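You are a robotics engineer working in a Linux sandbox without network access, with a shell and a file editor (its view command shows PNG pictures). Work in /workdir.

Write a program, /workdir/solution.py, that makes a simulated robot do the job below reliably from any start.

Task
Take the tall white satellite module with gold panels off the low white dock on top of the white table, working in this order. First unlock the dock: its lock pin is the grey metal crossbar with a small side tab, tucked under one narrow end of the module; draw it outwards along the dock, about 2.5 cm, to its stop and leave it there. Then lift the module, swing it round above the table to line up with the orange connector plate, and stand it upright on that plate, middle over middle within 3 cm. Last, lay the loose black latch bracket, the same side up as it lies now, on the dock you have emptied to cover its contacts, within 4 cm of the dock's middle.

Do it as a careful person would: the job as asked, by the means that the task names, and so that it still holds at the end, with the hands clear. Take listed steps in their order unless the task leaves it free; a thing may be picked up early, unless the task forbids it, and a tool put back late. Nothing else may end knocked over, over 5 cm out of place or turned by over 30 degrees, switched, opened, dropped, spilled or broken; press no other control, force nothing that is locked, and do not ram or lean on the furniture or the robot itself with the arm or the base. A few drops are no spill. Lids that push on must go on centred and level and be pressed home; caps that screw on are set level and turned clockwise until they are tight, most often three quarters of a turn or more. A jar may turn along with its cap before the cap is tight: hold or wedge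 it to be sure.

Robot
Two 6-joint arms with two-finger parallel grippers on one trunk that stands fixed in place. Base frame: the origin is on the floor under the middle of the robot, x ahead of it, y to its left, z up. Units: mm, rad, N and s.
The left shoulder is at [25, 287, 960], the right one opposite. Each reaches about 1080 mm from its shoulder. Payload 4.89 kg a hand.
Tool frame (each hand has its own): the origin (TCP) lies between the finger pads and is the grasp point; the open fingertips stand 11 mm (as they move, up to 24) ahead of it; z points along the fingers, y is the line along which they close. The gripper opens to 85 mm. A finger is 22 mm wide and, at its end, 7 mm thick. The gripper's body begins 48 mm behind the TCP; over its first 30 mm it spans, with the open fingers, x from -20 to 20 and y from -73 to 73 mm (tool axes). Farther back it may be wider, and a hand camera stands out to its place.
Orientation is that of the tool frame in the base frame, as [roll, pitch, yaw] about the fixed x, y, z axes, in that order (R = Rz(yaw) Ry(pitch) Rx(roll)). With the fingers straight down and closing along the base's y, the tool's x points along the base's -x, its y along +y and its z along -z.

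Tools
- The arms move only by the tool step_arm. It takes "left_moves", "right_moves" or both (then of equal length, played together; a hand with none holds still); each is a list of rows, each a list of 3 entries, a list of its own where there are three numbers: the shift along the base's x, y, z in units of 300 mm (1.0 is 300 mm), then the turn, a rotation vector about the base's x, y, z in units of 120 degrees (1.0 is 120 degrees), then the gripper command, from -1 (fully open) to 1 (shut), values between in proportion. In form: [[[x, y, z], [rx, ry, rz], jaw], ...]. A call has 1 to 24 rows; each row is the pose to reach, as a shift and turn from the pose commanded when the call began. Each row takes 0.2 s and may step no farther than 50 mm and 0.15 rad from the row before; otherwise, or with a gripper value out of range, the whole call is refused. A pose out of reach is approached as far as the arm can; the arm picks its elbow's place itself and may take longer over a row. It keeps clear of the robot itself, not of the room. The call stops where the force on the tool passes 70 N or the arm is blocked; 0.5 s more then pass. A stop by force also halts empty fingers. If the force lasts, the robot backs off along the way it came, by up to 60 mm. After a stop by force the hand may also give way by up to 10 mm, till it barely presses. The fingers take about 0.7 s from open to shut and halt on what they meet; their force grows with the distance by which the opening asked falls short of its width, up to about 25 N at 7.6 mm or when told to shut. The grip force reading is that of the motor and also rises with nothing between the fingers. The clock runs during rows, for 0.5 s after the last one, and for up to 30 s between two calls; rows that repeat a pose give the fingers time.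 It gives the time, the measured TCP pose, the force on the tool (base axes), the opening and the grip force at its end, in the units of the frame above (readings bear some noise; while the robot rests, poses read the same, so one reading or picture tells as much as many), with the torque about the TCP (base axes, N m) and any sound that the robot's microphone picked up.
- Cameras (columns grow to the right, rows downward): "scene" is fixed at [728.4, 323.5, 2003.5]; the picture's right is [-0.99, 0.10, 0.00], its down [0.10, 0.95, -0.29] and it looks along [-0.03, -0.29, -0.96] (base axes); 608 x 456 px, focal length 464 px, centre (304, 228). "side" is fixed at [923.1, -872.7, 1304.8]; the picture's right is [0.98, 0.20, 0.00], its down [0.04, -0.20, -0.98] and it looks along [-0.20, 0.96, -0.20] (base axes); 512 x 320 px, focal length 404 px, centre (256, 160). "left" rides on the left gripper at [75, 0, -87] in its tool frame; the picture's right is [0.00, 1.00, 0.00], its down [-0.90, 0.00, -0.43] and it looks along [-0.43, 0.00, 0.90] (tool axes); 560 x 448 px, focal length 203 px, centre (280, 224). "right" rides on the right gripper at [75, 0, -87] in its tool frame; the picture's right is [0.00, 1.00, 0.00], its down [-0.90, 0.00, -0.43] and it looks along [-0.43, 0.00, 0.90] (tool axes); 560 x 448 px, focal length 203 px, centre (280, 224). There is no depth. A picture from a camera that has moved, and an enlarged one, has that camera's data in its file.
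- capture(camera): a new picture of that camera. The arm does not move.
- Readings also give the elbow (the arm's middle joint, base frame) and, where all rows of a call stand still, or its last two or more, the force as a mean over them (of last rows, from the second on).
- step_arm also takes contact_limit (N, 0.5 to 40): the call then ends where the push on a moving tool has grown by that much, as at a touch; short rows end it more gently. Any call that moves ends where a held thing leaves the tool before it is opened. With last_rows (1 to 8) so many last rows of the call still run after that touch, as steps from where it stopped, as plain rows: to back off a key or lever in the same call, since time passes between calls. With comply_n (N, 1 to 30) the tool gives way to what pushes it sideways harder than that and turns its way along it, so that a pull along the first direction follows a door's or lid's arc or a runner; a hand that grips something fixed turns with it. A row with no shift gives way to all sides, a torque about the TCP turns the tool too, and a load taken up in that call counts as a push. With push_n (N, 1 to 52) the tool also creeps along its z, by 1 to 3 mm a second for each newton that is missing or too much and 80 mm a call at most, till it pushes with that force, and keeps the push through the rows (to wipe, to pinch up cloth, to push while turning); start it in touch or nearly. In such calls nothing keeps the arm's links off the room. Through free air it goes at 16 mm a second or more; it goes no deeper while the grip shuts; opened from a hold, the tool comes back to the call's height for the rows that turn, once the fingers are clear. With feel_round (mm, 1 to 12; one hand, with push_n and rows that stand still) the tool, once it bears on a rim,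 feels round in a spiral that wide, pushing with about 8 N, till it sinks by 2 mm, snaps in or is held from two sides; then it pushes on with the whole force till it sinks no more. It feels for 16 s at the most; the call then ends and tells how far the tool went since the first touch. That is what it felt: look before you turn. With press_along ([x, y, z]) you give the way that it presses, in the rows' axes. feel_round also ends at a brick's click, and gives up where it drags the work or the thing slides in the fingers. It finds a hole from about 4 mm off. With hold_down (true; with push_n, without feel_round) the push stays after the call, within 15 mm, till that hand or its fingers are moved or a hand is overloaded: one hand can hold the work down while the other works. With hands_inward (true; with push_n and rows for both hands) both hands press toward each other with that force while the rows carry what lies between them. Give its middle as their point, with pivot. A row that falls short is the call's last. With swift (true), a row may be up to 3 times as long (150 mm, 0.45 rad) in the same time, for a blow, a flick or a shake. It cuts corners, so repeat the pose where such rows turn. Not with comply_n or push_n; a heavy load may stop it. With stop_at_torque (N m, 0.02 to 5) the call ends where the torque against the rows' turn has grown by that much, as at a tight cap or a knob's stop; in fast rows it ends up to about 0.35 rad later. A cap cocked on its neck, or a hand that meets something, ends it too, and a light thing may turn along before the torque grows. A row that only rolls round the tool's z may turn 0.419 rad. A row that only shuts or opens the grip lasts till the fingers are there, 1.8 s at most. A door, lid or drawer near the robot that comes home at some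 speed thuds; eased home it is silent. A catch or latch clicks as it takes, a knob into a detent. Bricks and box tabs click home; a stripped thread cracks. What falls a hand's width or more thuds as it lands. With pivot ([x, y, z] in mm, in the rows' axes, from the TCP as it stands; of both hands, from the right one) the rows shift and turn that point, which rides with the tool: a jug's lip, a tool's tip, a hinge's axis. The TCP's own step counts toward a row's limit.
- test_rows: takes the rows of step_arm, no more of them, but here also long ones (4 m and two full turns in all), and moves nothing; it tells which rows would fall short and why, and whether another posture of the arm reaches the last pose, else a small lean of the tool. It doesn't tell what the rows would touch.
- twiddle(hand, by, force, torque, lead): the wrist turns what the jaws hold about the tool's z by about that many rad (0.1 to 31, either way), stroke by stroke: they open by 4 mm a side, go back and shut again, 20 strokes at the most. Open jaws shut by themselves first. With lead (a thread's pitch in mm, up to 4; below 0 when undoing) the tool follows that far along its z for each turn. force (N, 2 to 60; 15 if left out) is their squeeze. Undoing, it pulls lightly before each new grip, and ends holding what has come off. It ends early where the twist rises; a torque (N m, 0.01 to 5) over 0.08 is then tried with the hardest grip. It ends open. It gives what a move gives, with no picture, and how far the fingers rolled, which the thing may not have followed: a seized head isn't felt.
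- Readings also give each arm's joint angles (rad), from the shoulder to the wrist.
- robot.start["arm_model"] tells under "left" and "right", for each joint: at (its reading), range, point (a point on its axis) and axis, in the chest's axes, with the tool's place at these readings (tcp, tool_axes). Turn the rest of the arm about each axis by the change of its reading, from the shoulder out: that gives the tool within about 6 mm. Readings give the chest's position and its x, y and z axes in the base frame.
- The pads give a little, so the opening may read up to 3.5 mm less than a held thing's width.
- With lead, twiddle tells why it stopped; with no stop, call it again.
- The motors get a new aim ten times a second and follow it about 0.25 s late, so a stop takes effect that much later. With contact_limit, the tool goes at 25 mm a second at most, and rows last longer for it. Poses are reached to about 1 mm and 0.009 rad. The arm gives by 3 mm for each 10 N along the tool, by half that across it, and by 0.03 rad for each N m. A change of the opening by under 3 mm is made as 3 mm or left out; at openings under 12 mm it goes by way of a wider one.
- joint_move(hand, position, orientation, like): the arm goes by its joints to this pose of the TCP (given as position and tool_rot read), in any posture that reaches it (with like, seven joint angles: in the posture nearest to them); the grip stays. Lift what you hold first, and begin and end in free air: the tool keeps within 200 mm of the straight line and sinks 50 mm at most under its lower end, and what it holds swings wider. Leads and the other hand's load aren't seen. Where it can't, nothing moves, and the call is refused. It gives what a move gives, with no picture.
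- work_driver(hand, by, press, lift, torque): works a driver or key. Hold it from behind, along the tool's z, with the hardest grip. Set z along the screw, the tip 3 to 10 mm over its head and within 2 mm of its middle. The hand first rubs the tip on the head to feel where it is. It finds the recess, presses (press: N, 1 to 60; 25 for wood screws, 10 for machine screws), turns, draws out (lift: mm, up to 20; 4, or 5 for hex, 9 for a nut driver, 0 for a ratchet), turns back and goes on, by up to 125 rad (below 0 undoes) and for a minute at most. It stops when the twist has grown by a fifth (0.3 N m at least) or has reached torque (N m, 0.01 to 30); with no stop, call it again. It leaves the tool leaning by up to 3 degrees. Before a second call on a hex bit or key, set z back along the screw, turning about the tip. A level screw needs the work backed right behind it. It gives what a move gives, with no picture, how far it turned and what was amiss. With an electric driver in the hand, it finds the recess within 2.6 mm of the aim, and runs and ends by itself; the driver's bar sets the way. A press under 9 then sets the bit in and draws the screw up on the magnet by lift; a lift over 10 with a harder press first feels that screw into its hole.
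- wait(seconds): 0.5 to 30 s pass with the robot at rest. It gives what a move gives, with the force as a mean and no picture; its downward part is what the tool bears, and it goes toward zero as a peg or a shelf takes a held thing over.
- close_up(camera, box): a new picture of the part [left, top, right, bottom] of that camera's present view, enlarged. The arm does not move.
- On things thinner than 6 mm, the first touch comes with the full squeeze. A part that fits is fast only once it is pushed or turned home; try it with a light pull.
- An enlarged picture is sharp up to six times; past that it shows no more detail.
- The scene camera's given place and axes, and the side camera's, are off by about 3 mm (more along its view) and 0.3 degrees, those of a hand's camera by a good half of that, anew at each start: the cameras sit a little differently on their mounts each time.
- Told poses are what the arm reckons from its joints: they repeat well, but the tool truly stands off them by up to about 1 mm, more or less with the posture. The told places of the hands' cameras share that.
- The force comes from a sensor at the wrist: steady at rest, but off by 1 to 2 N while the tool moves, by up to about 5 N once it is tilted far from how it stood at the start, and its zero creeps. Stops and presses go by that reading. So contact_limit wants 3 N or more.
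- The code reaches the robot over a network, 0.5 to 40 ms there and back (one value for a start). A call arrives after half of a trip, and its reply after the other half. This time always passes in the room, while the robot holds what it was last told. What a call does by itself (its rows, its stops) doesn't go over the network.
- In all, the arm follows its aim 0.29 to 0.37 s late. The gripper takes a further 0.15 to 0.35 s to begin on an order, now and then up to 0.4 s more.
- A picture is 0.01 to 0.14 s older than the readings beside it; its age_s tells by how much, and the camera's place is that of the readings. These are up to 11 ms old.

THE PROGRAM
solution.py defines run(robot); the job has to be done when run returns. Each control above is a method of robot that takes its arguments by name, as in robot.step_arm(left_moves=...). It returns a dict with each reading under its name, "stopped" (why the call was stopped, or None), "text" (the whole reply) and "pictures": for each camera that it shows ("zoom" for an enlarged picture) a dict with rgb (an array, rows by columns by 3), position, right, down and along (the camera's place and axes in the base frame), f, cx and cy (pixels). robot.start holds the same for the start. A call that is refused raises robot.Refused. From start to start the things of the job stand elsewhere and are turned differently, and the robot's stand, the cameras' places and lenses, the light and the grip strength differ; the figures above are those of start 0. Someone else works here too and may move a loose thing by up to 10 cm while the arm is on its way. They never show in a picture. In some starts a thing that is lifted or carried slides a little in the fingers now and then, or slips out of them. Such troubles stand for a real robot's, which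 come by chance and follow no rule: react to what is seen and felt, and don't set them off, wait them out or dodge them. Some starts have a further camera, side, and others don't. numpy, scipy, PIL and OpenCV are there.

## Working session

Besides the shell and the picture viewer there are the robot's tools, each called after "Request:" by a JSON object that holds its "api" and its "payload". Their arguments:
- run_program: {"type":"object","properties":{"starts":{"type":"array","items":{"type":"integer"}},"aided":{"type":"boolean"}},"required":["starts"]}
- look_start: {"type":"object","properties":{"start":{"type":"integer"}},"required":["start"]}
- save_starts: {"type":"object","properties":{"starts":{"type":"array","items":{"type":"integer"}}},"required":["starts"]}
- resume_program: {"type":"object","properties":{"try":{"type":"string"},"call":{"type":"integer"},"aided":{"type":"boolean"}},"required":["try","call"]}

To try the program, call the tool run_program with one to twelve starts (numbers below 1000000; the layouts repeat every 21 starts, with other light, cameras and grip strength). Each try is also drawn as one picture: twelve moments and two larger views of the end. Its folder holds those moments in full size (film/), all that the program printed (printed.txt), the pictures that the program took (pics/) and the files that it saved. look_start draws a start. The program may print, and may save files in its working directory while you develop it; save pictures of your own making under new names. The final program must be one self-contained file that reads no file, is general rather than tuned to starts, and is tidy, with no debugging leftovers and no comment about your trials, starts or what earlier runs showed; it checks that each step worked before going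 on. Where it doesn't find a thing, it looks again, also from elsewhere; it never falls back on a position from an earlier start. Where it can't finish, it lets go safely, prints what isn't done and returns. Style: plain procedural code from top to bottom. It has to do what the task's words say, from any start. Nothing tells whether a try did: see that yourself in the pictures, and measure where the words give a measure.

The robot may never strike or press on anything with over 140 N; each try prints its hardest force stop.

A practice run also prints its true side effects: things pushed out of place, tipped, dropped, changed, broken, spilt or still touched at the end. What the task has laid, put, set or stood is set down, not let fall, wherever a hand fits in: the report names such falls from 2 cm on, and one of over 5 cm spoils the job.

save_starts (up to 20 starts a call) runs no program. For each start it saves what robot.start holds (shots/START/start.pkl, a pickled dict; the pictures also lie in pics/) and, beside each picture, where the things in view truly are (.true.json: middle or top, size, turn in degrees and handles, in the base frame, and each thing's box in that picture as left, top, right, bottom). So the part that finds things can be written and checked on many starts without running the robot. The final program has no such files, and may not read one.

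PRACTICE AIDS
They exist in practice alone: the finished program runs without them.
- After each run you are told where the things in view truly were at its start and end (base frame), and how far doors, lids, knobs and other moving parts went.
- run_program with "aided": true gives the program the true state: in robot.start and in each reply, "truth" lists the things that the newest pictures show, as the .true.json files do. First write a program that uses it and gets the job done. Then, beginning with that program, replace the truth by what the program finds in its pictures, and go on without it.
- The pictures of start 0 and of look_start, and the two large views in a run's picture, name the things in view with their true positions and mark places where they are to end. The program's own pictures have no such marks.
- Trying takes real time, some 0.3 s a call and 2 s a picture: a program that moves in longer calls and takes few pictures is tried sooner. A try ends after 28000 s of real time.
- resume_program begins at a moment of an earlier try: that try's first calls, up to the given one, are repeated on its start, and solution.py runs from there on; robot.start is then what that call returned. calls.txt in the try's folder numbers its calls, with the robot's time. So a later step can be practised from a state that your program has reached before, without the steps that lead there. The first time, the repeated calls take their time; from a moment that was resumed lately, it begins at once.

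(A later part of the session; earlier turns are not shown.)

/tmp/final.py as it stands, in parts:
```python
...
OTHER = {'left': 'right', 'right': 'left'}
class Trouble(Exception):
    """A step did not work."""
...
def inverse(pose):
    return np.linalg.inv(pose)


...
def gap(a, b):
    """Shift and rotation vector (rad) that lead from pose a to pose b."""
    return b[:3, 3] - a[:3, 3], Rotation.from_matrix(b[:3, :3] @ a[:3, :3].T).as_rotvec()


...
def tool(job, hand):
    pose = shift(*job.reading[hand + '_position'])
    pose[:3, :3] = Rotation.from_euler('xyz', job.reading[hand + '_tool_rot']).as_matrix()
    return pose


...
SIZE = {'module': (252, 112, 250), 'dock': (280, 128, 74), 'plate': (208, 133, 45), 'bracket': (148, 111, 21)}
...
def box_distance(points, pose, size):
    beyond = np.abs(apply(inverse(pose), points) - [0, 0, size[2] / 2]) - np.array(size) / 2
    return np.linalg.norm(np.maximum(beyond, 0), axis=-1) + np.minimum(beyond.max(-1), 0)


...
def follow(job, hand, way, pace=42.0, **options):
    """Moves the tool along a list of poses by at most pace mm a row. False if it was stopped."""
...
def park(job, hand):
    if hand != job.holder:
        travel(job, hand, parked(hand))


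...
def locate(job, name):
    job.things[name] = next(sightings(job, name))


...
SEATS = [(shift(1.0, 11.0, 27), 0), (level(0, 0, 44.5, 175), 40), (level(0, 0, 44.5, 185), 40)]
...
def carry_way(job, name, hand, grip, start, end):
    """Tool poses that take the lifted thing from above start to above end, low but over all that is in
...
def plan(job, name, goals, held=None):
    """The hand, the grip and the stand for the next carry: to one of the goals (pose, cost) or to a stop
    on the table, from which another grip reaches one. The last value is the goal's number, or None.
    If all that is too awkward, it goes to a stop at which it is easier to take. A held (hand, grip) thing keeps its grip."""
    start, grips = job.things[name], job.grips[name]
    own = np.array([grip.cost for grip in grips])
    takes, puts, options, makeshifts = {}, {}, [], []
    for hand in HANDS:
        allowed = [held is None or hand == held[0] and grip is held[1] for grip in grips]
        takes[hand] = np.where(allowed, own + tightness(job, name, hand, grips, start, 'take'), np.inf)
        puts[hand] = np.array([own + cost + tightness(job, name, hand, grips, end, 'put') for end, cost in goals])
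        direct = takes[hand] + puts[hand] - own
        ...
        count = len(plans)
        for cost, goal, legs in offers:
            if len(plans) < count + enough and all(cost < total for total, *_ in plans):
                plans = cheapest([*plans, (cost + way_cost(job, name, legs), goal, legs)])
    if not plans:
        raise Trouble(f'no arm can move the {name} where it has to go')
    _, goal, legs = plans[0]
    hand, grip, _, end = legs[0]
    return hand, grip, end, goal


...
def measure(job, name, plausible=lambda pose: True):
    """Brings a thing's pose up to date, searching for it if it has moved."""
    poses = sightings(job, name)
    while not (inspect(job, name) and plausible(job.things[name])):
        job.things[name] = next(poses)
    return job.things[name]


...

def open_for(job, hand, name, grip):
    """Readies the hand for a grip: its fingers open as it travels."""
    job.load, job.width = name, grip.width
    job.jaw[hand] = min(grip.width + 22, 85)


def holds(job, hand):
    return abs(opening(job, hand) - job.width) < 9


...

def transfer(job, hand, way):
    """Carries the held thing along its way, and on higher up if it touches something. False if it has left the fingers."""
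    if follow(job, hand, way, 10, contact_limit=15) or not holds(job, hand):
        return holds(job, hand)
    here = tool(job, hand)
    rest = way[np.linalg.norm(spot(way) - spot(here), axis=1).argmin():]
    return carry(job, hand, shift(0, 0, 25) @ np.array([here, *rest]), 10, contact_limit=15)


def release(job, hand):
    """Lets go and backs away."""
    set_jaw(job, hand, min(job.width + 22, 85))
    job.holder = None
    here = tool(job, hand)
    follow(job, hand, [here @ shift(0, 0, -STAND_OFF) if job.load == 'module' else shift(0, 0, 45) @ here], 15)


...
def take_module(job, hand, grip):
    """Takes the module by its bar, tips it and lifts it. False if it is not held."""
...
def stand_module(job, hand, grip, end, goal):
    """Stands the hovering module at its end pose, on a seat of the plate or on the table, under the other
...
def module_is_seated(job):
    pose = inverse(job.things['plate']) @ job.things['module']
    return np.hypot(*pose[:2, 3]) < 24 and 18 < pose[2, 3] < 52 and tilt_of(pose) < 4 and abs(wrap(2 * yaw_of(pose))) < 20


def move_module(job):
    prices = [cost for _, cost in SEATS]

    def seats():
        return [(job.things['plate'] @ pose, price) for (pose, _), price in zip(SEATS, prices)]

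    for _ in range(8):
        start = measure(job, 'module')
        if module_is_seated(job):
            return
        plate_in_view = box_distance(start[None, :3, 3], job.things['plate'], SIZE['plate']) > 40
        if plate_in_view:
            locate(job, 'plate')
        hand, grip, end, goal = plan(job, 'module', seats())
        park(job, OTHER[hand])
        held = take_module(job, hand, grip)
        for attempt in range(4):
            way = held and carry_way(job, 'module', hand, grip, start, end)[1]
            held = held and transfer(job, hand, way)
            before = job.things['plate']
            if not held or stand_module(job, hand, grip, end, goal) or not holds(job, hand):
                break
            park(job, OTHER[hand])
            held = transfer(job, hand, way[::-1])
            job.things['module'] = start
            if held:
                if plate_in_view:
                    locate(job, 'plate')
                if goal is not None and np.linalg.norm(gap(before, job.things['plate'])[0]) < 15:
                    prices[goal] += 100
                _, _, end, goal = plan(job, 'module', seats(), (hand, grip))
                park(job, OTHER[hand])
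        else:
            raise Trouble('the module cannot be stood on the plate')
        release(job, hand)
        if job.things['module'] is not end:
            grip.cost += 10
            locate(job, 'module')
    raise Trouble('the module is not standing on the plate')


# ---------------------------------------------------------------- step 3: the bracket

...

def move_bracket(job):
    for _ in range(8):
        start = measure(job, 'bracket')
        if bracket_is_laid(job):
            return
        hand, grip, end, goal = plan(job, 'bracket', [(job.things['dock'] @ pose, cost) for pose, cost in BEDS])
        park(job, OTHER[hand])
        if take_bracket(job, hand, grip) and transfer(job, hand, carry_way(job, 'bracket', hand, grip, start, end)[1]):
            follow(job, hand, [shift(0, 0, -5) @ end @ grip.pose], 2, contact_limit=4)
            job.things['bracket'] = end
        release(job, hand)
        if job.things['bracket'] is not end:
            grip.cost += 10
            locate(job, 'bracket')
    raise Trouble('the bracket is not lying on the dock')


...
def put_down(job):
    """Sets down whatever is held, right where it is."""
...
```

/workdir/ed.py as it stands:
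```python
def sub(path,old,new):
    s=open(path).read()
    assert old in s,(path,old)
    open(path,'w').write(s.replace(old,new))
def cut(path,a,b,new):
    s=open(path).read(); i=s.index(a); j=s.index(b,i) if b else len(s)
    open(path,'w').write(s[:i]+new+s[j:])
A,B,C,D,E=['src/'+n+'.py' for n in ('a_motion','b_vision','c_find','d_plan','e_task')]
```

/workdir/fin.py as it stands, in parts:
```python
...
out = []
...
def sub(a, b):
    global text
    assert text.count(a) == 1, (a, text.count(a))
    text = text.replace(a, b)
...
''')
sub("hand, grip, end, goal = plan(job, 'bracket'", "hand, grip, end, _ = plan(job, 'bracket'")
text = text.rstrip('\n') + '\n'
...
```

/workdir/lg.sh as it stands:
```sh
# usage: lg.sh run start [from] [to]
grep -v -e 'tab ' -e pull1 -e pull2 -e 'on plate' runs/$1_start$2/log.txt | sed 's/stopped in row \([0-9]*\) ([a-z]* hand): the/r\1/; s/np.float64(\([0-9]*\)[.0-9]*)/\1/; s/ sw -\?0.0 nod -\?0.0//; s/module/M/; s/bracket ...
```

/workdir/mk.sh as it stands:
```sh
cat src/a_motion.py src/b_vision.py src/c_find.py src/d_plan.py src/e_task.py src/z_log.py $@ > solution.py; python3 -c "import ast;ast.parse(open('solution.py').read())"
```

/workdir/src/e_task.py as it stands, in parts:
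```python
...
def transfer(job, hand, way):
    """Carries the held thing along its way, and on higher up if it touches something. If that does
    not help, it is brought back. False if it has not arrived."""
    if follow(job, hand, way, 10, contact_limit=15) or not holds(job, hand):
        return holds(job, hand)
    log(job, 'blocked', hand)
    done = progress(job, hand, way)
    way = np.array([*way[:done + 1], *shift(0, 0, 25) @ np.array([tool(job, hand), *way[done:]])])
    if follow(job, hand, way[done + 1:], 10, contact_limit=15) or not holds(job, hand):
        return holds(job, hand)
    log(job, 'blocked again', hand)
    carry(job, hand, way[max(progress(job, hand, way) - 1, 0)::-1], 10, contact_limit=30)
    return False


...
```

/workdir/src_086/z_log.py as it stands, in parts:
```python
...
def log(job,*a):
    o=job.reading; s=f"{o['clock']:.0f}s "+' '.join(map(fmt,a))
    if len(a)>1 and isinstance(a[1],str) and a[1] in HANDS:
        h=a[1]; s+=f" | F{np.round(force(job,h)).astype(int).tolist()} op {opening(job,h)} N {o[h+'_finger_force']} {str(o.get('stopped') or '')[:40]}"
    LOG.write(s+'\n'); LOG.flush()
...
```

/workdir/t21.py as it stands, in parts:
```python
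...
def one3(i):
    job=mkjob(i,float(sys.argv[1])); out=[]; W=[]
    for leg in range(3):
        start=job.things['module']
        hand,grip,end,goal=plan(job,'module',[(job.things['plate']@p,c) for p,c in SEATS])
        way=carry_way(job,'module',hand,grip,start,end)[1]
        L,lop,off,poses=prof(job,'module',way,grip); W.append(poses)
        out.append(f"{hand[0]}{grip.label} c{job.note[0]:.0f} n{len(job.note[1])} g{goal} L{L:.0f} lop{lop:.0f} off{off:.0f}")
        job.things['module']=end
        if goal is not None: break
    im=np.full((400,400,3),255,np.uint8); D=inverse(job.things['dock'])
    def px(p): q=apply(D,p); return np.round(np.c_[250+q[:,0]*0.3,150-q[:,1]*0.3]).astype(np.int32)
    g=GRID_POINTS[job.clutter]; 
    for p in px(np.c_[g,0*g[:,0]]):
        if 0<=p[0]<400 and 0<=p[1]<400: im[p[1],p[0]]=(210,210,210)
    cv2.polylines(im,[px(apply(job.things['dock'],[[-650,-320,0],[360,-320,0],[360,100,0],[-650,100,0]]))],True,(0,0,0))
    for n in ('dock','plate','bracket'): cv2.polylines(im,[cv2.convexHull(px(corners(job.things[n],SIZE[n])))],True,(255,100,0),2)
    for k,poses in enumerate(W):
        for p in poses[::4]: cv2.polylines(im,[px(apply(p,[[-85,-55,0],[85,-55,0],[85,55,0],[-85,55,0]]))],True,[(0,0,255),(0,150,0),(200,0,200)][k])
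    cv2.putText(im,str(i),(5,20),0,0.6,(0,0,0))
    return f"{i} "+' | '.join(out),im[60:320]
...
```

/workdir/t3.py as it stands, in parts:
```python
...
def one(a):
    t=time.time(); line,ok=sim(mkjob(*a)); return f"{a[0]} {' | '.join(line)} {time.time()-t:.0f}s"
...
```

View /workdir/v/ways.png

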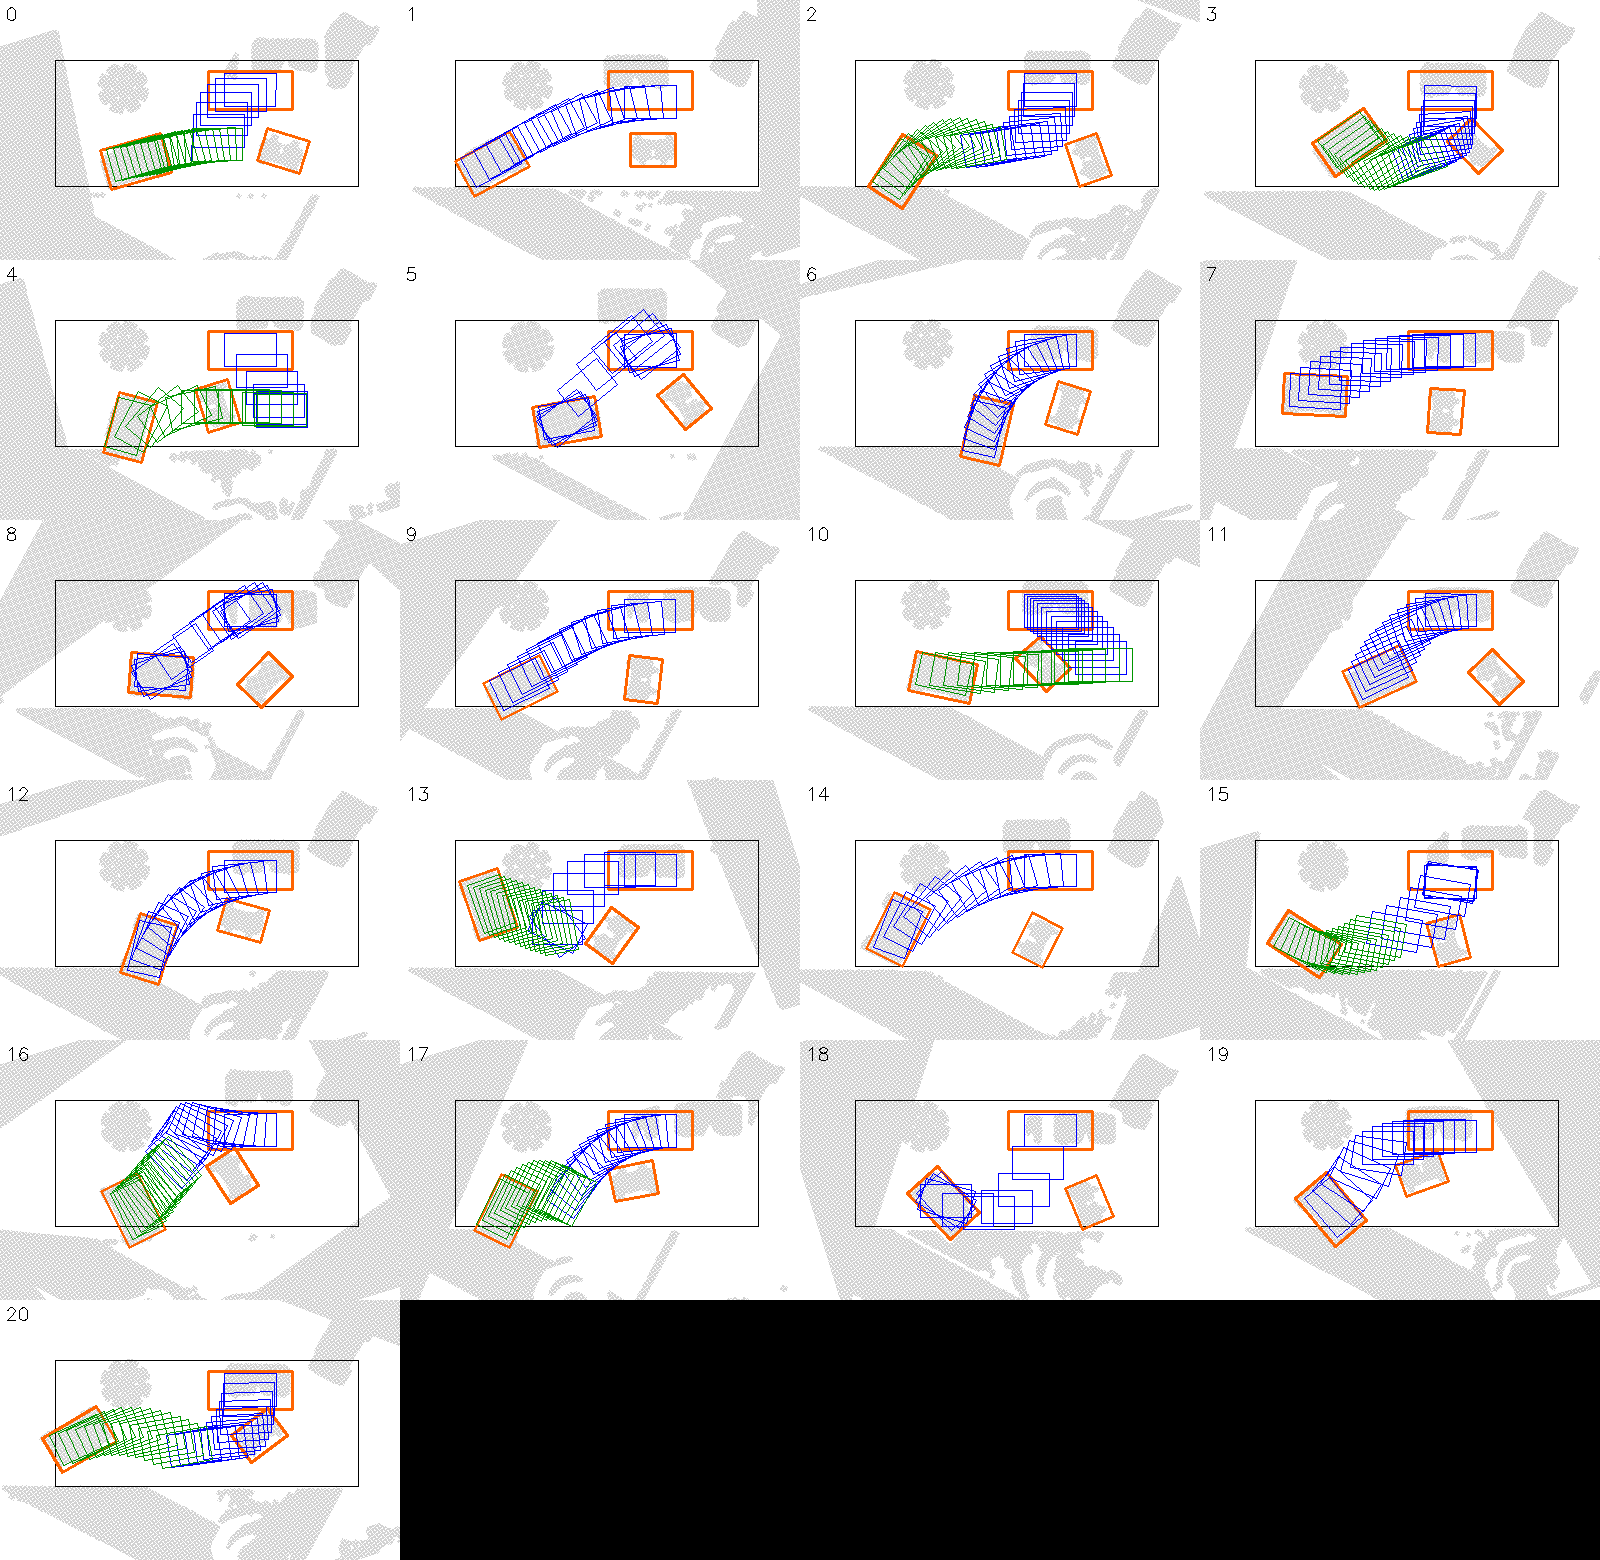

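```bash
cd /workdir && cp -r src src_091 && cat > /tmp/e.py <<'EOF'
import sys; sys.path.insert(0,'/workdir')
from ed import *
sub(D,'''    """The hand, the grip and the stand for the next carry: to one of the goals (pose, cost) or to a stop
    on the table, from which another grip reaches one. The last value is the goal's number, or None.
''','''    """The hand, the grip, the way and the stand for the next carry: to one of the goals (pose, cost) or to
    a stop on the table, from which another grip reaches one. The last value is the goal's number, or None.
''')
sub(D,"    return hand, grip, end, goal\n","    return hand, grip, carry_way(job, name, *legs[0])[1], end, goal\n")
sub(E,'''def open_for(job, hand, name, grip):''','''# The hanging module would swing aside at a touch that the wrist cannot feel, so only the bracket feels its way.
GAIT = {'module': dict(pace=22), 'bracket': dict(pace=10, contact_limit=15)}


def open_for(job, hand, name, grip):''')
sub(E,'''    if follow(job, hand, way, 10, contact_limit=15) or not holds(job, hand):''','''    if follow(job, hand, way, **GAIT[job.load]) or not holds(job, hand):''')
sub(E,'''    """Carries the held thing along its way, and on higher up if it touches something. If that does
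''','''    """Carries the held thing along its way, and on higher up if it is stopped. If that does
''')
s=open(E).read()
a=s.index('def move_module('); b=s.index('# ---------------------------------------------------------------- step 3')
s=s[:a]+'''def move_module(job):
    """Takes the module to the plate, and takes it again from wherever it lands if it slips out."""
    prices, fell = [cost for _, cost in SEATS], False

    def seats():
        return [(job.things['plate'] @ pose, price) for (pose, _), price in zip(SEATS, prices)]

    for _ in range(10):
        start = measure(job, 'module')
        if module_is_seated(job) and not fell:
            return
        plate_in_view = box_distance(start[None, :3, 3], job.things['plate'], SIZE['plate']) > 40
        if plate_in_view:
            locate(job, 'plate')
        hand, grip, way, end, goal = plan(job, 'module', seats())
        log(job, 'plan', job.note, goal, end)
        park(job, OTHER[hand])
        held = take_module(job, hand, grip)
        for _ in range(4):
            held = held and transfer(job, hand, way)
            before = job.things['plate']
            if not held or stand_module(job, hand, grip, end, goal) or not holds(job, hand):
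                break
            log(job, 'back', hand)
            park(job, OTHER[hand])
            held = transfer(job, hand, way[::-1])
            job.things['module'] = start
            if held:
                if plate_in_view:
                    locate(job, 'plate')
                if goal is not None and np.linalg.norm(gap(before, job.things['plate'])[0]) < 15:
                    prices[goal] += 100
                _, _, way, end, goal = plan(job, 'module', seats(), (hand, grip))
                log(job, 'plan', job.note, goal, end)
                park(job, OTHER[hand])
        else:
            raise Trouble('the module cannot be stood on the plate')
        log(job, 'release', hand, tool(job, hand) @ inverse(grip.carried))
        fell = job.holder and not holds(job, hand)
        if job.things['module'] is end:
            release(job, hand)
        else:
            put_down(job, hand)
            grip.cost += 10
            locate(job, 'module')
    raise Trouble('the module is not standing on the plate')


'''+s[b:]
open(E,'w').write(s)
sub(E,"hand, grip, end, goal = plan(job, 'bracket'","hand, grip, way, end, goal = plan(job, 'bracket'")
sub(E,"transfer(job, hand, carry_way(job, 'bracket', hand, grip, start, end)[1]):","transfer(job, hand, way):")
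sub(E,'''def move_bracket(job):
    for _ in range(14):
        start = measure(job, 'bracket')''','''def move_bracket(job):
    """Takes the bracket to the dock, and takes it again from wherever it lands if it slips out."""
    for _ in range(14):
        measure(job, 'bracket')''')
sub('/workdir/fin.py','''sub("hand, grip, end, goal = plan(job, 'bracket'", "hand, grip, end, _ = plan(job, 'bracket'")''','''sub("hand, grip, way, end, goal = plan(job, 'bracket'", "hand, grip, way, end, _ = plan(job, 'bracket'")''')
EOF
python3 /tmp/e.py && sed -i 's/hand,grip,end,goal=plan/hand,grip,way,end,goal=plan/' t3.py t21.py && sh mk.sh && python3 fin.py /tmp/final.py
```

```text
unused def run
1365 lines; longest 120
```

Request:
{"api": "run_program", "payload": {"starts": [500,502,493,469,498,479,482,458,477,435,464,483], "aided": true}}

```text
start 500: the program ran to its end; ended at 311 s after 130 calls; force stops 0; side effects: none; picture: runs/092_start500/film.png
truly, at the start (base frame, mm): corner dock lock pin middle [859.0, -388.0, 985.0], slid to 26.0 (shut 0.0, open 26.0); satellite module middle [892.0, -330.0, 1100.0], turned -107.0 degrees; spare connector plate middle [779.0, 210.0, 942.0], turned -43.0 degrees; small latch bracket middle [748.0, -228.0, 930.0], turned 84.0 degrees; corner dock middle [892.0, -330.0, 956.0], turned -107.0 degrees
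truly, at the end (base frame, mm): corner dock lock pin middle [852.0, -413.0, 985.0], slid to -0.0 (shut 0.0, open 26.0); satellite module middle [786.0, 217.0, 1072.0], turned -43.0 degrees; spare connector plate middle [779.0, 210.0, 942.0], turned -43.0 degrees; small latch bracket middle [895.0, -327.0, 1005.0], turned 73.0 degrees; corner dock middle [892.0, -330.0, 956.0], turned -107.0 degrees
truly, parts that move: corner dock lock pin slides from 0 (shut) to 26 (open) mm: 26 at the start, -0 to 26 on the way, -0 at the end; corner dock contact block slides from 0 (shut) to 3 (open) mm: -0 at the start, -0 to 1.7 on the way, -0 at the end

start 502: the program ran to its end; ended at 187 s after 82 calls; force stops 0; side effects: none; picture: runs/092_start502/film.png
truly, at the start (base frame, mm): corner dock lock pin middle [859.0, 37.0, 985.0], slid to 26.0 (shut 0.0, open 26.0); satellite module middle [892.0, 94.0, 1100.0], turned -107.0 degrees; spare connector plate middle [756.0, 552.0, 942.0], turned -157.0 degrees; small latch bracket middle [783.0, 227.0, 930.0], turned 93.0 degrees; corner dock middle [892.0, 94.0, 956.0], turned -107.0 degrees
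truly, at the end (base frame, mm): corner dock lock pin middle [852.0, 12.0, 985.0], slid to -0.0 (shut 0.0, open 26.0); satellite module middle [759.0, 540.0, 1072.0], turned -157.0 degrees; spare connector plate middle [756.0, 552.0, 942.0], turned -157.0 degrees; small latch bracket middle [894.0, 95.0, 1005.0], turned 73.0 degrees; corner dock middle [892.0, 94.0, 956.0], turned -107.0 degrees
truly, parts that move: corner dock lock pin slides from 0 (shut) to 26 (open) mm: 26 at the start, 0 to 26 on the way, -0 at the end; corner dock contact block slides from 0 (shut) to 3 (open) mm: -0 at the start, -0 to 0.3 on the way, -0 at the end

start 493: the program ran to its end; ended at 320 s after 141 calls; force stops 0; side effects: none; picture: runs/092_start493/film.png
truly, at the start (base frame, mm): corner dock lock pin middle [930.0, -105.0, 985.0], slid to 26.0 (shut 0.0, open 26.0); satellite module middle [963.0, -47.0, 1100.0], turned -107.0 degrees; spare connector plate middle [855.0, 360.0, 942.0], turned -119.0 degrees; small latch bracket middle [800.0, 28.0, 930.0], turned -154.0 degrees; corner dock middle [963.0, -47.0, 956.0], turned -107.0 degrees
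truly, at the end (base frame, mm): corner dock lock pin middle [922.0, -130.0, 985.0], slid to -0.0 (shut 0.0, open 26.0); satellite module middle [867.0, 353.0, 1072.0], turned -119.0 degrees; spare connector plate middle [855.0, 360.0, 942.0], turned -119.0 degrees; small latch bracket middle [962.0, -51.0, 1005.0], turned -106.0 degrees; corner dock middle [963.0, -47.0, 956.0], turned -107.0 degrees
truly, parts that move: corner dock lock pin slides from 0 (shut) to 26 (open) mm: 26 at the start, -0 to 26 on the way, -0 at the end; corner dock contact block slides from 0 (shut) to 3 (open) mm: -0 at the start, -0 to 2.3 on the way, -0 at the end

start 469: the program ran to its end; ended at 161 s after 77 calls; force stops 0; side effects: none; picture: runs/092_start469/film.png
truly, at the start (base frame, mm): corner dock lock pin middle [789.0, -529.0, 985.0], slid to 26.0 (shut 0.0, open 26.0); satellite module middle [822.0, -472.0, 1100.0], turned -107.0 degrees; spare connector plate middle [813.0, 3.0, 942.0], turned -110.0 degrees; small latch bracket middle [632.0, -398.0, 930.0], turned -21.0 degrees; corner dock middle [822.0, -472.0, 956.0], turned -107.0 degrees
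truly, at the end (base frame, mm): corner dock lock pin middle [781.0, -554.0, 985.0], slid to -0.0 (shut 0.0, open 26.0); satellite module middle [823.0, -1.0, 1072.0], turned -110.0 degrees; spare connector plate middle [813.0, 3.0, 942.0], turned -110.0 degrees; small latch bracket middle [822.0, -474.0, 1005.0], turned 73.0 degrees; corner dock middle [822.0, -472.0, 956.0], turned -107.0 degrees
truly, parts that move: corner dock lock pin slides from 0 (shut) to 26 (open) mm: 26 at the start, -0 to 26 on the way, -0 at the end; corner dock contact block slides from 0 (shut) to 3 (open) mm: -0 at the start, -0 to -0 on the way, -0 at the end

start 498: the program ran to its end; ended at 252 s after 69 calls; force stops 0; side effects: module tipped; spare bracket tipped; module on the floor; spare bracket on the floor; module was dropped, not set down; picture: runs/092_start498/film.png
truly, at the start (base frame, mm): corner dock lock pin middle [1001.0, -246.0, 985.0], slid to 26.0 (shut 0.0, open 26.0); satellite module middle [1034.0, -189.0, 1100.0], turned -107.0 degrees; spare connector plate middle [942.0, 350.0, 942.0], turned 40.0 degrees; small latch bracket middle [813.0, -115.0, 930.0], turned 178.0 degrees; corner dock middle [1034.0, -189.0, 956.0], turned -107.0 degrees
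truly, at the end (base frame, mm): corner dock lock pin middle [993.0, -271.0, 985.0], slid to 0.0 (shut 0.0, open 26.0); satellite module middle [414.0, 10.0, 60.0], turned -107.0 degrees; spare connector plate middle [942.0, 350.0, 942.0], turned 40.0 degrees; small latch bracket middle [614.0, -122.0, 15.0], turned -57.0 degrees; corner dock middle [1034.0, -189.0, 956.0], turned -107.0 degrees
truly, parts that move: corner dock lock pin slides from 0 (shut) to 26 (open) mm: 26 at the start, -0 to 26 on the way, 0 at the end
Stopped: the module was not found. Not done: stand the module on the plate; lay the bracket on the dock; check that the module still stands on the plate

start 479: the program ran to its end; ended at 307 s after 123 calls; force stops 0; side effects: none; picture: runs/092_start479/film.png
truly, at the start (base frame, mm): corner dock lock pin middle [860.0, -388.0, 985.0], slid to 26.0 (shut 0.0, open 26.0); satellite module middle [893.0, -330.0, 1100.0], turned -107.0 degrees; spare connector plate middle [778.0, 210.0, 942.0], turned -43.0 degrees; small latch bracket middle [748.0, -227.0, 930.0], turned 84.0 degrees; corner dock middle [893.0, -330.0, 956.0], turned -107.0 degrees
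truly, at the end (base frame, mm): corner dock lock pin middle [852.0, -412.0, 985.0], slid to -0.0 (shut 0.0, open 26.0); satellite module middle [787.0, 216.0, 1072.0], turned -44.0 degrees; spare connector plate middle [778.0, 210.0, 942.0], turned -44.0 degrees; small latch bracket middle [890.0, -329.0, 1005.0], turned 73.0 degrees; corner dock middle [893.0, -330.0, 956.0], turned -107.0 degrees
truly, parts that move: corner dock lock pin slides from 0 (shut) to 26 (open) mm: 26 at the start, -0 to 26 on the way, -0 at the end; corner dock contact block slides from 0 (shut) to 3 (open) mm: -0 at the start, -0 to 1.5 on the way, -0 at the end

start 482: the program ran to its end; ended at 289 s after 125 calls; force stops 0; side effects: none; picture: runs/092_start482/film.png
truly, at the start (base frame, mm): corner dock lock pin middle [860.0, -246.0, 985.0], slid to 26.0 (shut 0.0, open 26.0); satellite module middle [892.0, -189.0, 1100.0], turned -107.0 degrees; spare connector plate middle [901.0, 403.0, 942.0], turned 103.0 degrees; small latch bracket middle [740.0, -174.0, 930.0], turned 110.0 degrees; corner dock middle [892.0, -189.0, 956.0], turned -107.0 degrees
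truly, at the end (base frame, mm): corner dock lock pin middle [852.0, -271.0, 985.0], slid to -0.0 (shut 0.0, open 26.0); satellite module middle [904.0, 403.0, 1089.0], turned -82.0 degrees; spare connector plate middle [901.0, 403.0, 942.0], turned 103.0 degrees; small latch bracket middle [893.0, -186.0, 1005.0], turned 73.0 degrees; corner dock middle [892.0, -189.0, 956.0], turned -107.0 degrees
truly, parts that move: corner dock lock pin slides from 0 (shut) to 26 (open) mm: 26 at the start, -0 to 26 on the way, -0 at the end; corner dock contact block slides from 0 (shut) to 3 (open) mm: -0 at the start, -0 to 1.3 on the way, -0 at the end

start 458: the program ran to its end; ended at 244 s after 102 calls; force stops 0; side effects: none; picture: runs/092_start458/film.png
truly, at the start (base frame, mm): corner dock lock pin middle [860.0, -388.0, 985.0], slid to 26.0 (shut 0.0, open 26.0); satellite module middle [893.0, -330.0, 1100.0], turned -107.0 degrees; spare connector plate middle [778.0, 210.0, 942.0], turned -43.0 degrees; small latch bracket middle [748.0, -227.0, 930.0], turned 84.0 degrees; corner dock middle [893.0, -330.0, 956.0], turned -107.0 degrees
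truly, at the end (base frame, mm): corner dock lock pin middle [852.0, -412.0, 985.0], slid to -0.0 (shut 0.0, open 26.0); satellite module middle [789.0, 218.0, 1072.0], turned -44.0 degrees; spare connector plate middle [778.0, 210.0, 942.0], turned -43.0 degrees; small latch bracket middle [897.0, -327.0, 1005.0], turned 73.0 degrees; corner dock middle [893.0, -330.0, 956.0], turned -107.0 degrees
truly, parts that move: corner dock lock pin slides from 0 (shut) to 26 (open) mm: 26 at the start, -0 to 26 on the way, -0 at the end; corner dock contact block slides from 0 (shut) to 3 (open) mm: -0 at the start, -0 to 1.6 on the way, -0 at the end

start 477: the program ran to its end; ended at 124 s after 60 calls; force stops 0; side effects: module tipped; module was dropped, not set down; picture: runs/092_start477/film.png
truly, at the start (base frame, mm): corner dock lock pin middle [1001.0, -246.0, 985.0], slid to 26.0 (shut 0.0, open 26.0); satellite module middle [1034.0, -189.0, 1100.0], turned -107.0 degrees; spare connector plate middle [942.0, 350.0, 942.0], turned 40.0 degrees; small latch bracket middle [813.0, -115.0, 930.0], turned 178.0 degrees; corner dock middle [1034.0, -189.0, 956.0], turned -107.0 degrees
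truly, at the end (base frame, mm): corner dock lock pin middle [993.0, -271.0, 985.0], slid to -0.0 (shut 0.0, open 26.0); satellite module middle [995.0, 168.0, 1045.0], turned 171.0 degrees; spare connector plate middle [934.0, 365.0, 942.0], turned 32.0 degrees; small latch bracket middle [813.0, -115.0, 930.0], turned 178.0 degrees; corner dock middle [1034.0, -189.0, 956.0], turned -107.0 degrees
truly, parts that move: corner dock lock pin slides from 0 (shut) to 26 (open) mm: 26 at the start, -0 to 26 on the way, -0 at the end
Stopped: no arm can move the module where it has to go. Not done: stand the module on the plate; lay the bracket on the dock; check that the module still stands on the plate

start 435: the program ran to its end; ended at 319 s after 133 calls; force stops 0; side effects: none; picture: runs/092_start435/film.png
truly, at the start (base frame, mm): corner dock lock pin middle [1001.0, -246.0, 985.0], slid to 26.0 (shut 0.0, open 26.0); satellite module middle [1034.0, -189.0, 1100.0], turned -107.0 degrees; spare connector plate middle [942.0, 349.0, 942.0], turned 40.0 degrees; small latch bracket middle [812.0, -115.0, 930.0], turned 178.0 degrees; corner dock middle [1034.0, -189.0, 956.0], turned -107.0 degrees
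truly, at the end (base frame, mm): corner dock lock pin middle [993.0, -271.0, 985.0], slid to -0.0 (shut 0.0, open 26.0); satellite module middle [946.0, 349.0, 1089.0], turned -133.0 degrees; spare connector plate middle [942.0, 349.0, 942.0], turned 40.0 degrees; small latch bracket middle [1036.0, -188.0, 1005.0], turned 70.0 degrees; corner dock middle [1034.0, -189.0, 956.0], turned -107.0 degrees
truly, parts that move: corner dock lock pin slides from 0 (shut) to 26 (open) mm: 26 at the start, -0 to 26 on the way, -0 at the end; corner dock contact block slides from 0 (shut) to 3 (open) mm: -0 at the start, -0 to 1.1 on the way, -0 at the end

start 464: the program ran to its end; ended at 346 s after 138 calls; force stops 0; side effects: none; picture: runs/092_start464/film.png
truly, at the start (base frame, mm): corner dock lock pin middle [860.0, -246.0, 985.0], slid to 26.0 (shut 0.0, open 26.0); satellite module middle [892.0, -189.0, 1100.0], turned -107.0 degrees; spare connector plate middle [779.0, 361.0, 942.0], turned -50.0 degrees; small latch bracket middle [634.0, -242.0, 930.0], turned -177.0 degrees; corner dock middle [892.0, -189.0, 956.0], turned -107.0 degrees
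truly, at the end (base frame, mm): corner dock lock pin middle [852.0, -271.0, 985.0], slid to -0.0 (shut 0.0, open 26.0); satellite module middle [786.0, 366.0, 1072.0], turned -53.0 degrees; spare connector plate middle [778.0, 359.0, 942.0], turned -51.0 degrees; small latch bracket middle [904.0, -193.0, 1005.0], turned 76.0 degrees; corner dock middle [892.0, -189.0, 956.0], turned -107.0 degrees
truly, parts that move: corner dock lock pin slides from 0 (shut) to 26 (open) mm: 26 at the start, -0 to 26 on the way, -0 at the end; corner dock contact block slides from 0 (shut) to 3 (open) mm: -0 at the start, -0 to -0 on the way, -0 at the end

start 483: the program ran to its end; ended at 316 s after 135 calls; force stops 0; side effects: none; picture: runs/092_start483/film.png
truly, at the start (base frame, mm): corner dock lock pin middle [930.0, -175.0, 985.0], slid to 26.0 (shut 0.0, open 26.0); satellite module middle [963.0, -118.0, 1100.0], turned -107.0 degrees; spare connector plate middle [848.0, 316.0, 942.0], turned -91.0 degrees; small latch bracket middle [738.0, -164.0, 930.0], turned 56.0 degrees; corner dock middle [963.0, -118.0, 956.0], turned -107.0 degrees
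truly, at the end (base frame, mm): corner dock lock pin middle [922.0, -200.0, 985.0], slid to -0.0 (shut 0.0, open 26.0); satellite module middle [858.0, 315.0, 1072.0], turned -91.0 degrees; spare connector plate middle [848.0, 316.0, 942.0], turned -91.0 degrees; small latch bracket middle [963.0, -118.0, 1005.0], turned 62.0 degrees; corner dock middle [963.0, -118.0, 956.0], turned -107.0 degrees
truly, parts that move: corner dock lock pin slides from 0 (shut) to 26 (open) mm: 26 at the start, -0 to 26 on the way, -0 at the end; corner dock contact block slides from 0 (shut) to 3 (open) mm: -0 at the start, -0 to 1.8 on the way, -0 at the end
```

```bash
cd /workdir; for s in 500 502 493 469 498 479 482 458 477 435 464 483; do echo == $s L$((s%21)); sh lg.sh 092 $s | grep -e plan -e blocked -e 'sighting M' -e STOP -e release -e 'bar shut' -e slid | awk '/slid/{if(n++>0)next} /plan/{n=0} {print}' | sed 1d | grep -v "plan.*\.[05], " | sed 's/watch M \([LR]\) \[[^]]*\]/w\1/; s/| F\[[^]]*\]//' | cut -c1-115; done
```

```text
== 500 L17
40s plan (112, [('r', (30, 0, 0, 5)), ('l', (25, 10, 0, 5))]) None [774.1 -0.0 920.0 yaw -46.9]
72s bar shut R -0.70  op 25.3 N 31.6 
88s wR 0.82 slid [ 1.1  2.4 -3.6] -1.00
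104s release R [767.4 -5.4 916.4 yaw -46.9 sw -4.0 nod -0.1]  op 25.3 N 31.2 r5 force
123s plan (42, [('l', (25, 10, 0, 5))]) 0 [786.6 220.0 947.0 yaw -43.6]
150s bar shut L -0.80  op 24.4 N 31.5 
154s release L [776.7 -0.2 955.3 yaw -46.6 sw -0.5 nod -0.0]  op 0.0 N 25.9 r14 held 
163s sighting M scene [787.1 13.2 920.0 yaw -47.3] 0.96
178s plan (41, [('l', (30, 10, 0, 5))]) 0 [786.4 219.5 947.0 yaw -43.6]
205s bar shut L -0.50  op 25.5 N 31.8 
218s wL 1.00 slid [-5.2  3.  -4.2] -1.00
230s release L [782.2 213.5 942.0 yaw -42.8 sw -4.7 nod 0.5]  op 25.3 N 31.8 r5 force 
== 502 L19
39s plan (78, [('l', (30, 0, 0, 3))]) 0 [758.3 541.4 947.0 yaw -157.3]
65s bar shut L 0.10  op 26.1 N 33.0 
87s wL 1.00 slid [ 0.7  3.7 -6. ] 4.70
101s release L [765.9 524.0 951.9 yaw -157.3 sw -8.2 nod -0.2]  op 26.1 N 32.7 r5 force 
== 493 L10
44s plan (155, [('r', (30, -40, 0, 3)), ('l', (30, 10, 0, 3))]) None [746.6 -179.2 920.0 yaw -87.0]
79s bar shut R -0.40  op 25.6 N 35.6 
94s wR 0.96 slid [ 1.6  2.6 -1. ] -0.40
104s release R [742.9 -180.8 917.5 yaw -86.8 sw -3.5 nod -0.2]  op 25.2 N 34.4 r5 force
122s plan (41, [('l', (25, 20, 0, 3))]) 0 [855.8 349.0 947.0 yaw -119.1]
150s bar shut L -0.40  op 24.8 N 34.7 
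169s wL 0.98 slid [-2.8  3.7 -3.7] 6.20
183s release L [888.0 341.1 953.4 yaw -119.3 sw -10.1 nod 0.2]  op 25.6 N 34.7 r5 force 
== 469 L7
37s plan (36, [('r', (30, -10, 0, 6))]) 0 [822.6 -3.4 947.0 yaw -109.7]
62s bar shut R -0.50  op 25.5 N 29.4 
77s wR 1.00 slid [-1.2  2.4  1. ] -1.70
88s release R [816.1 0.6 941.2 yaw -110.0 sw -4.7 nod -0.2]  op 25.2 N 27.8 r5 force
== 498 L15
43s plan (194, [('r', (30, -40, 20, 2)), ('l', (25, -10, 0, 2))]) None [896.6 84.8 920.0 yaw -107.1]
77s bar shut R -0.40  op 25.6 N 38.7 
81s release R [953.1 -148.6 1015.4 yaw -107.2 sw -0.2 nod 0.2]  op 0.0 N 31.9 r5 held 
89s sighting M scene [1016.2 -182.3 920.0 yaw 72.6] 0.44
89s sighting M scene [1017.8 -172.7 896.4 yaw 72.9 sw -1.0 nod -2.3] 0.43
124s sighting M R [456.0 -7.2 928.6 yaw -136.3 sw 11.8 nod 4.5] 0.47
124s sighting M R [444.8 -52.6 950.6 yaw -134.0 sw 7.2 nod -5.1] 0.46
161s sighting M L [482.5 214.1 1009.0 yaw -134.4 sw -7.5 nod -11.3] 0.60
161s sighting M L [484.6 262.7 964.0 yaw -134.8] 0.54
181s sighting M R [577.3 -251.5 961.7 yaw -142.5 sw 0.8 nod 16.8] 0.47
181s sighting M R [543.5 -274.5 947.0 yaw -135.3] 0.47
217s sighting M L [619.1 639.3 1089.9 yaw -162.0 sw -16.6 nod -53.2] 0.54
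217s sighting M L [646.9 631.2 1052.2 yaw -131.2 sw -17.0 nod 27.4] 0.46
250s STOPPED the M was not found
== 479 L17
41s plan (102, [('r', (30, 0, 0, 6)), ('l', (25, 10, 0, 6))]) None [763.1 10.8 920.0 yaw -47.0]
74s bar shut R 0.80  op 26.8 N 30.7 
78s bar shut R 0.40  op 26.4 N 30.8 
82s bar shut R 0.00  op 26.0 N 30.6 
99s wR 0.84 slid [-1.   1.1 -1.7] 4.00
115s release R [775.7 21.1 921.9 yaw -46.7 sw -10.0 nod -0.0]  op 26.0 N 30.8 r5 force
133s plan (31, [('l', (25, 10, 0, 6))]) 0 [785.9 215.5 947.0 yaw -43.9]
163s bar shut L -0.90  op 24.3 N 31.2 
175s wL 0.90 slid [ 0.5  1.4 -3.8] 0.90
189s release L [783.4 219.2 942.8 yaw -43.7 sw -7.3 nod 0.5]  op 24.3 N 31.3 r5 force 
== 482 L20
42s plan (163, [('r', (30, -20, 0, 10)), ('l', (30, 10, 0, 10))]) None [792.9 63.1 920.0 yaw -107.2]
74s bar shut R -0.10  op 25.9 N 23.0 
89s wR 1.00 slid [-1.2  0.9 -1.3] -1.30
100s release R [786.1 60.0 910.5 yaw -106.9 sw -9.0 nod -0.3]  op 25.2 N 21.0 r5 force
117s plan (61, [('l', (30, 10, 0, 10))]) 1 [900.9 405.1 964.5 yaw -81.8]
145s bar shut L -0.10  op 25.9 N 23.4 
162s wL 0.98 slid [ 2.8  5.5 -6.4] 6.60
177s release L [926.9 410.7 967.5 yaw -81.8 sw -16.8 nod 0.1]  op 25.9 N 23.4 r5 force 
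== 458 L17
42s plan (97, [('r', (25, 0, 0, 2)), ('l', (25, 10, 0, 2))]) None [773.6 22.8 920.0 yaw -37.0]
74s bar shut R -0.40  op 24.8 N 44.3 
87s wR 0.93 slid [ 0.8  2.3 -4.6] 3.30
98s release R [777.0 33.8 925.8 yaw -37.2 sw -5.2 nod 0.2]  op 25.2 N 44.9 r4 force
114s plan (17, [('l', (25, 10, 0, 2))]) 0 [788.9 217.2 947.0 yaw -43.6]
142s bar shut L -0.70  op 24.5 N 44.6 
153s wL 1.00 slid [0.6 3.9 0.6] 0.80
164s release L [789.7 220.4 945.7 yaw -43.8 sw -2.7 nod 0.1]  op 24.5 N 44.6 r6 force 
== 477 L15
43s plan (204, [('r', (30, -50, 20, 2)), ('l', (30, -10, 0, 2))]) None [921.6 56.7 920.0 yaw -117.2]
76s bar shut R 0.00  op 26.0 N 37.0 
82s release R [1003.7 -41.1 1016.6 yaw -116.9 sw -0.5 nod -0.2]  op 0.0 N 28.7 r8 held 
92s sighting M scene [996.6 163.4 920.0 yaw 85.8] 0.82
109s sighting M scene [996.5 163.4 920.0 yaw 85.9] 0.82
124s STOPPED no arm can move the M where it has to go
== 435 L15
41s plan (196, [('r', (30, -40, 20, 2)), ('l', (25, -10, 0, 2))]) None [900.9 112.0 920.0 yaw -97.6]
73s bar shut R -0.80  op 25.2 N 44.1 
76s release R [1021.3 -186.6 1011.2 yaw -107.3 sw -1.0 nod 0.1]  op 0.0 N 34.7 r11 held
84s sighting M scene [1033.6 -187.6 964.0 yaw -107.0] 0.93
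98s plan (201, [('r', (30, -30, 40, 2)), ('l', (25, -10, 0, 2))]) None [891.4 115.0 920.0 yaw -107.6]
130s bar shut R -0.40  op 25.6 N 43.6 
143s wR 0.98 slid [-4.  -0.5 -1.2] -6.80
156s release R [889.4 112.6 924.2 yaw -107.6 sw -3.2 nod 1.0]  op 25.6 N 43.7 r4 force
174s plan (69, [('l', (25, -10, 0, 2))]) 2 [945.2 348.7 964.5 yaw -134.9]
203s bar shut L -0.80  op 24.4 N 43.2 
218s wL 0.99 slid [ 0.3  6.1 -5. ] 0.10
230s release L [940.9 349.3 963.1 yaw -133.3 sw -2.2 nod 0.4]  op 24.4 N 43.8 r4 force 
== 464 L2
41s plan (97, [('r', (30, 0, 0, 2)), ('l', (25, 0, 0, 2))]) None [783.2 106.5 920.0 yaw -67.1]
74s bar shut R -0.30  op 25.7 N 39.8 
91s wR 0.75 slid [-0.1  2.5 -3.4] 3.60
104s release R [796.1 111.4 925.8 yaw -66.6 sw -4.8 nod 0.1]  op 25.7 N 40.0 r4 force
124s plan (24, [('l', (25, 0, 0, 2))]) 0 [784.8 367.2 947.0 yaw -50.0]
152s bar shut L -0.90  op 24.3 N 40.2 
167s wL 0.77 slid [ 1.3 -5.7 -1.2] -0.40
194s release L [789.4 368.6 953.6 yaw -53.0 sw -2.9 nod -0.0]  op 24.8 N 40.7 r6 force 
== 483 L0
44s plan (127, [('r', (30, -50, 0, 9)), ('l', (30, 0, 0, 9))]) None [822.6 31.0 920.0 yaw -107.5]
75s bar shut R 0.30  op 26.3 N 25.7 
79s bar shut R 0.00  op 26.0 N 26.2 
88s release R [823.9 32.4 986.7 yaw -107.7 sw -0.2 nod 0.2]  op 0.0 N 20.7 r13 held
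97s sighting M scene [824.8 6.7 920.0 yaw -119.2] 0.98
108s plan (28, [('l', (35, 0, 0, 10))]) 0 [857.0 308.0 947.0 yaw -90.9]
134s bar shut L 0.70  op 27.2 N 25.5 
137s bar shut L -0.50  op 26.0 N 26.2 
154s wL 0.98 slid [ 1.3  4.6 -2.3] -0.80
167s release L [851.4 316.4 938.4 yaw -91.0 sw -9.5 nod -0.2]  op 25.5 N 25.4 r5 force 
```

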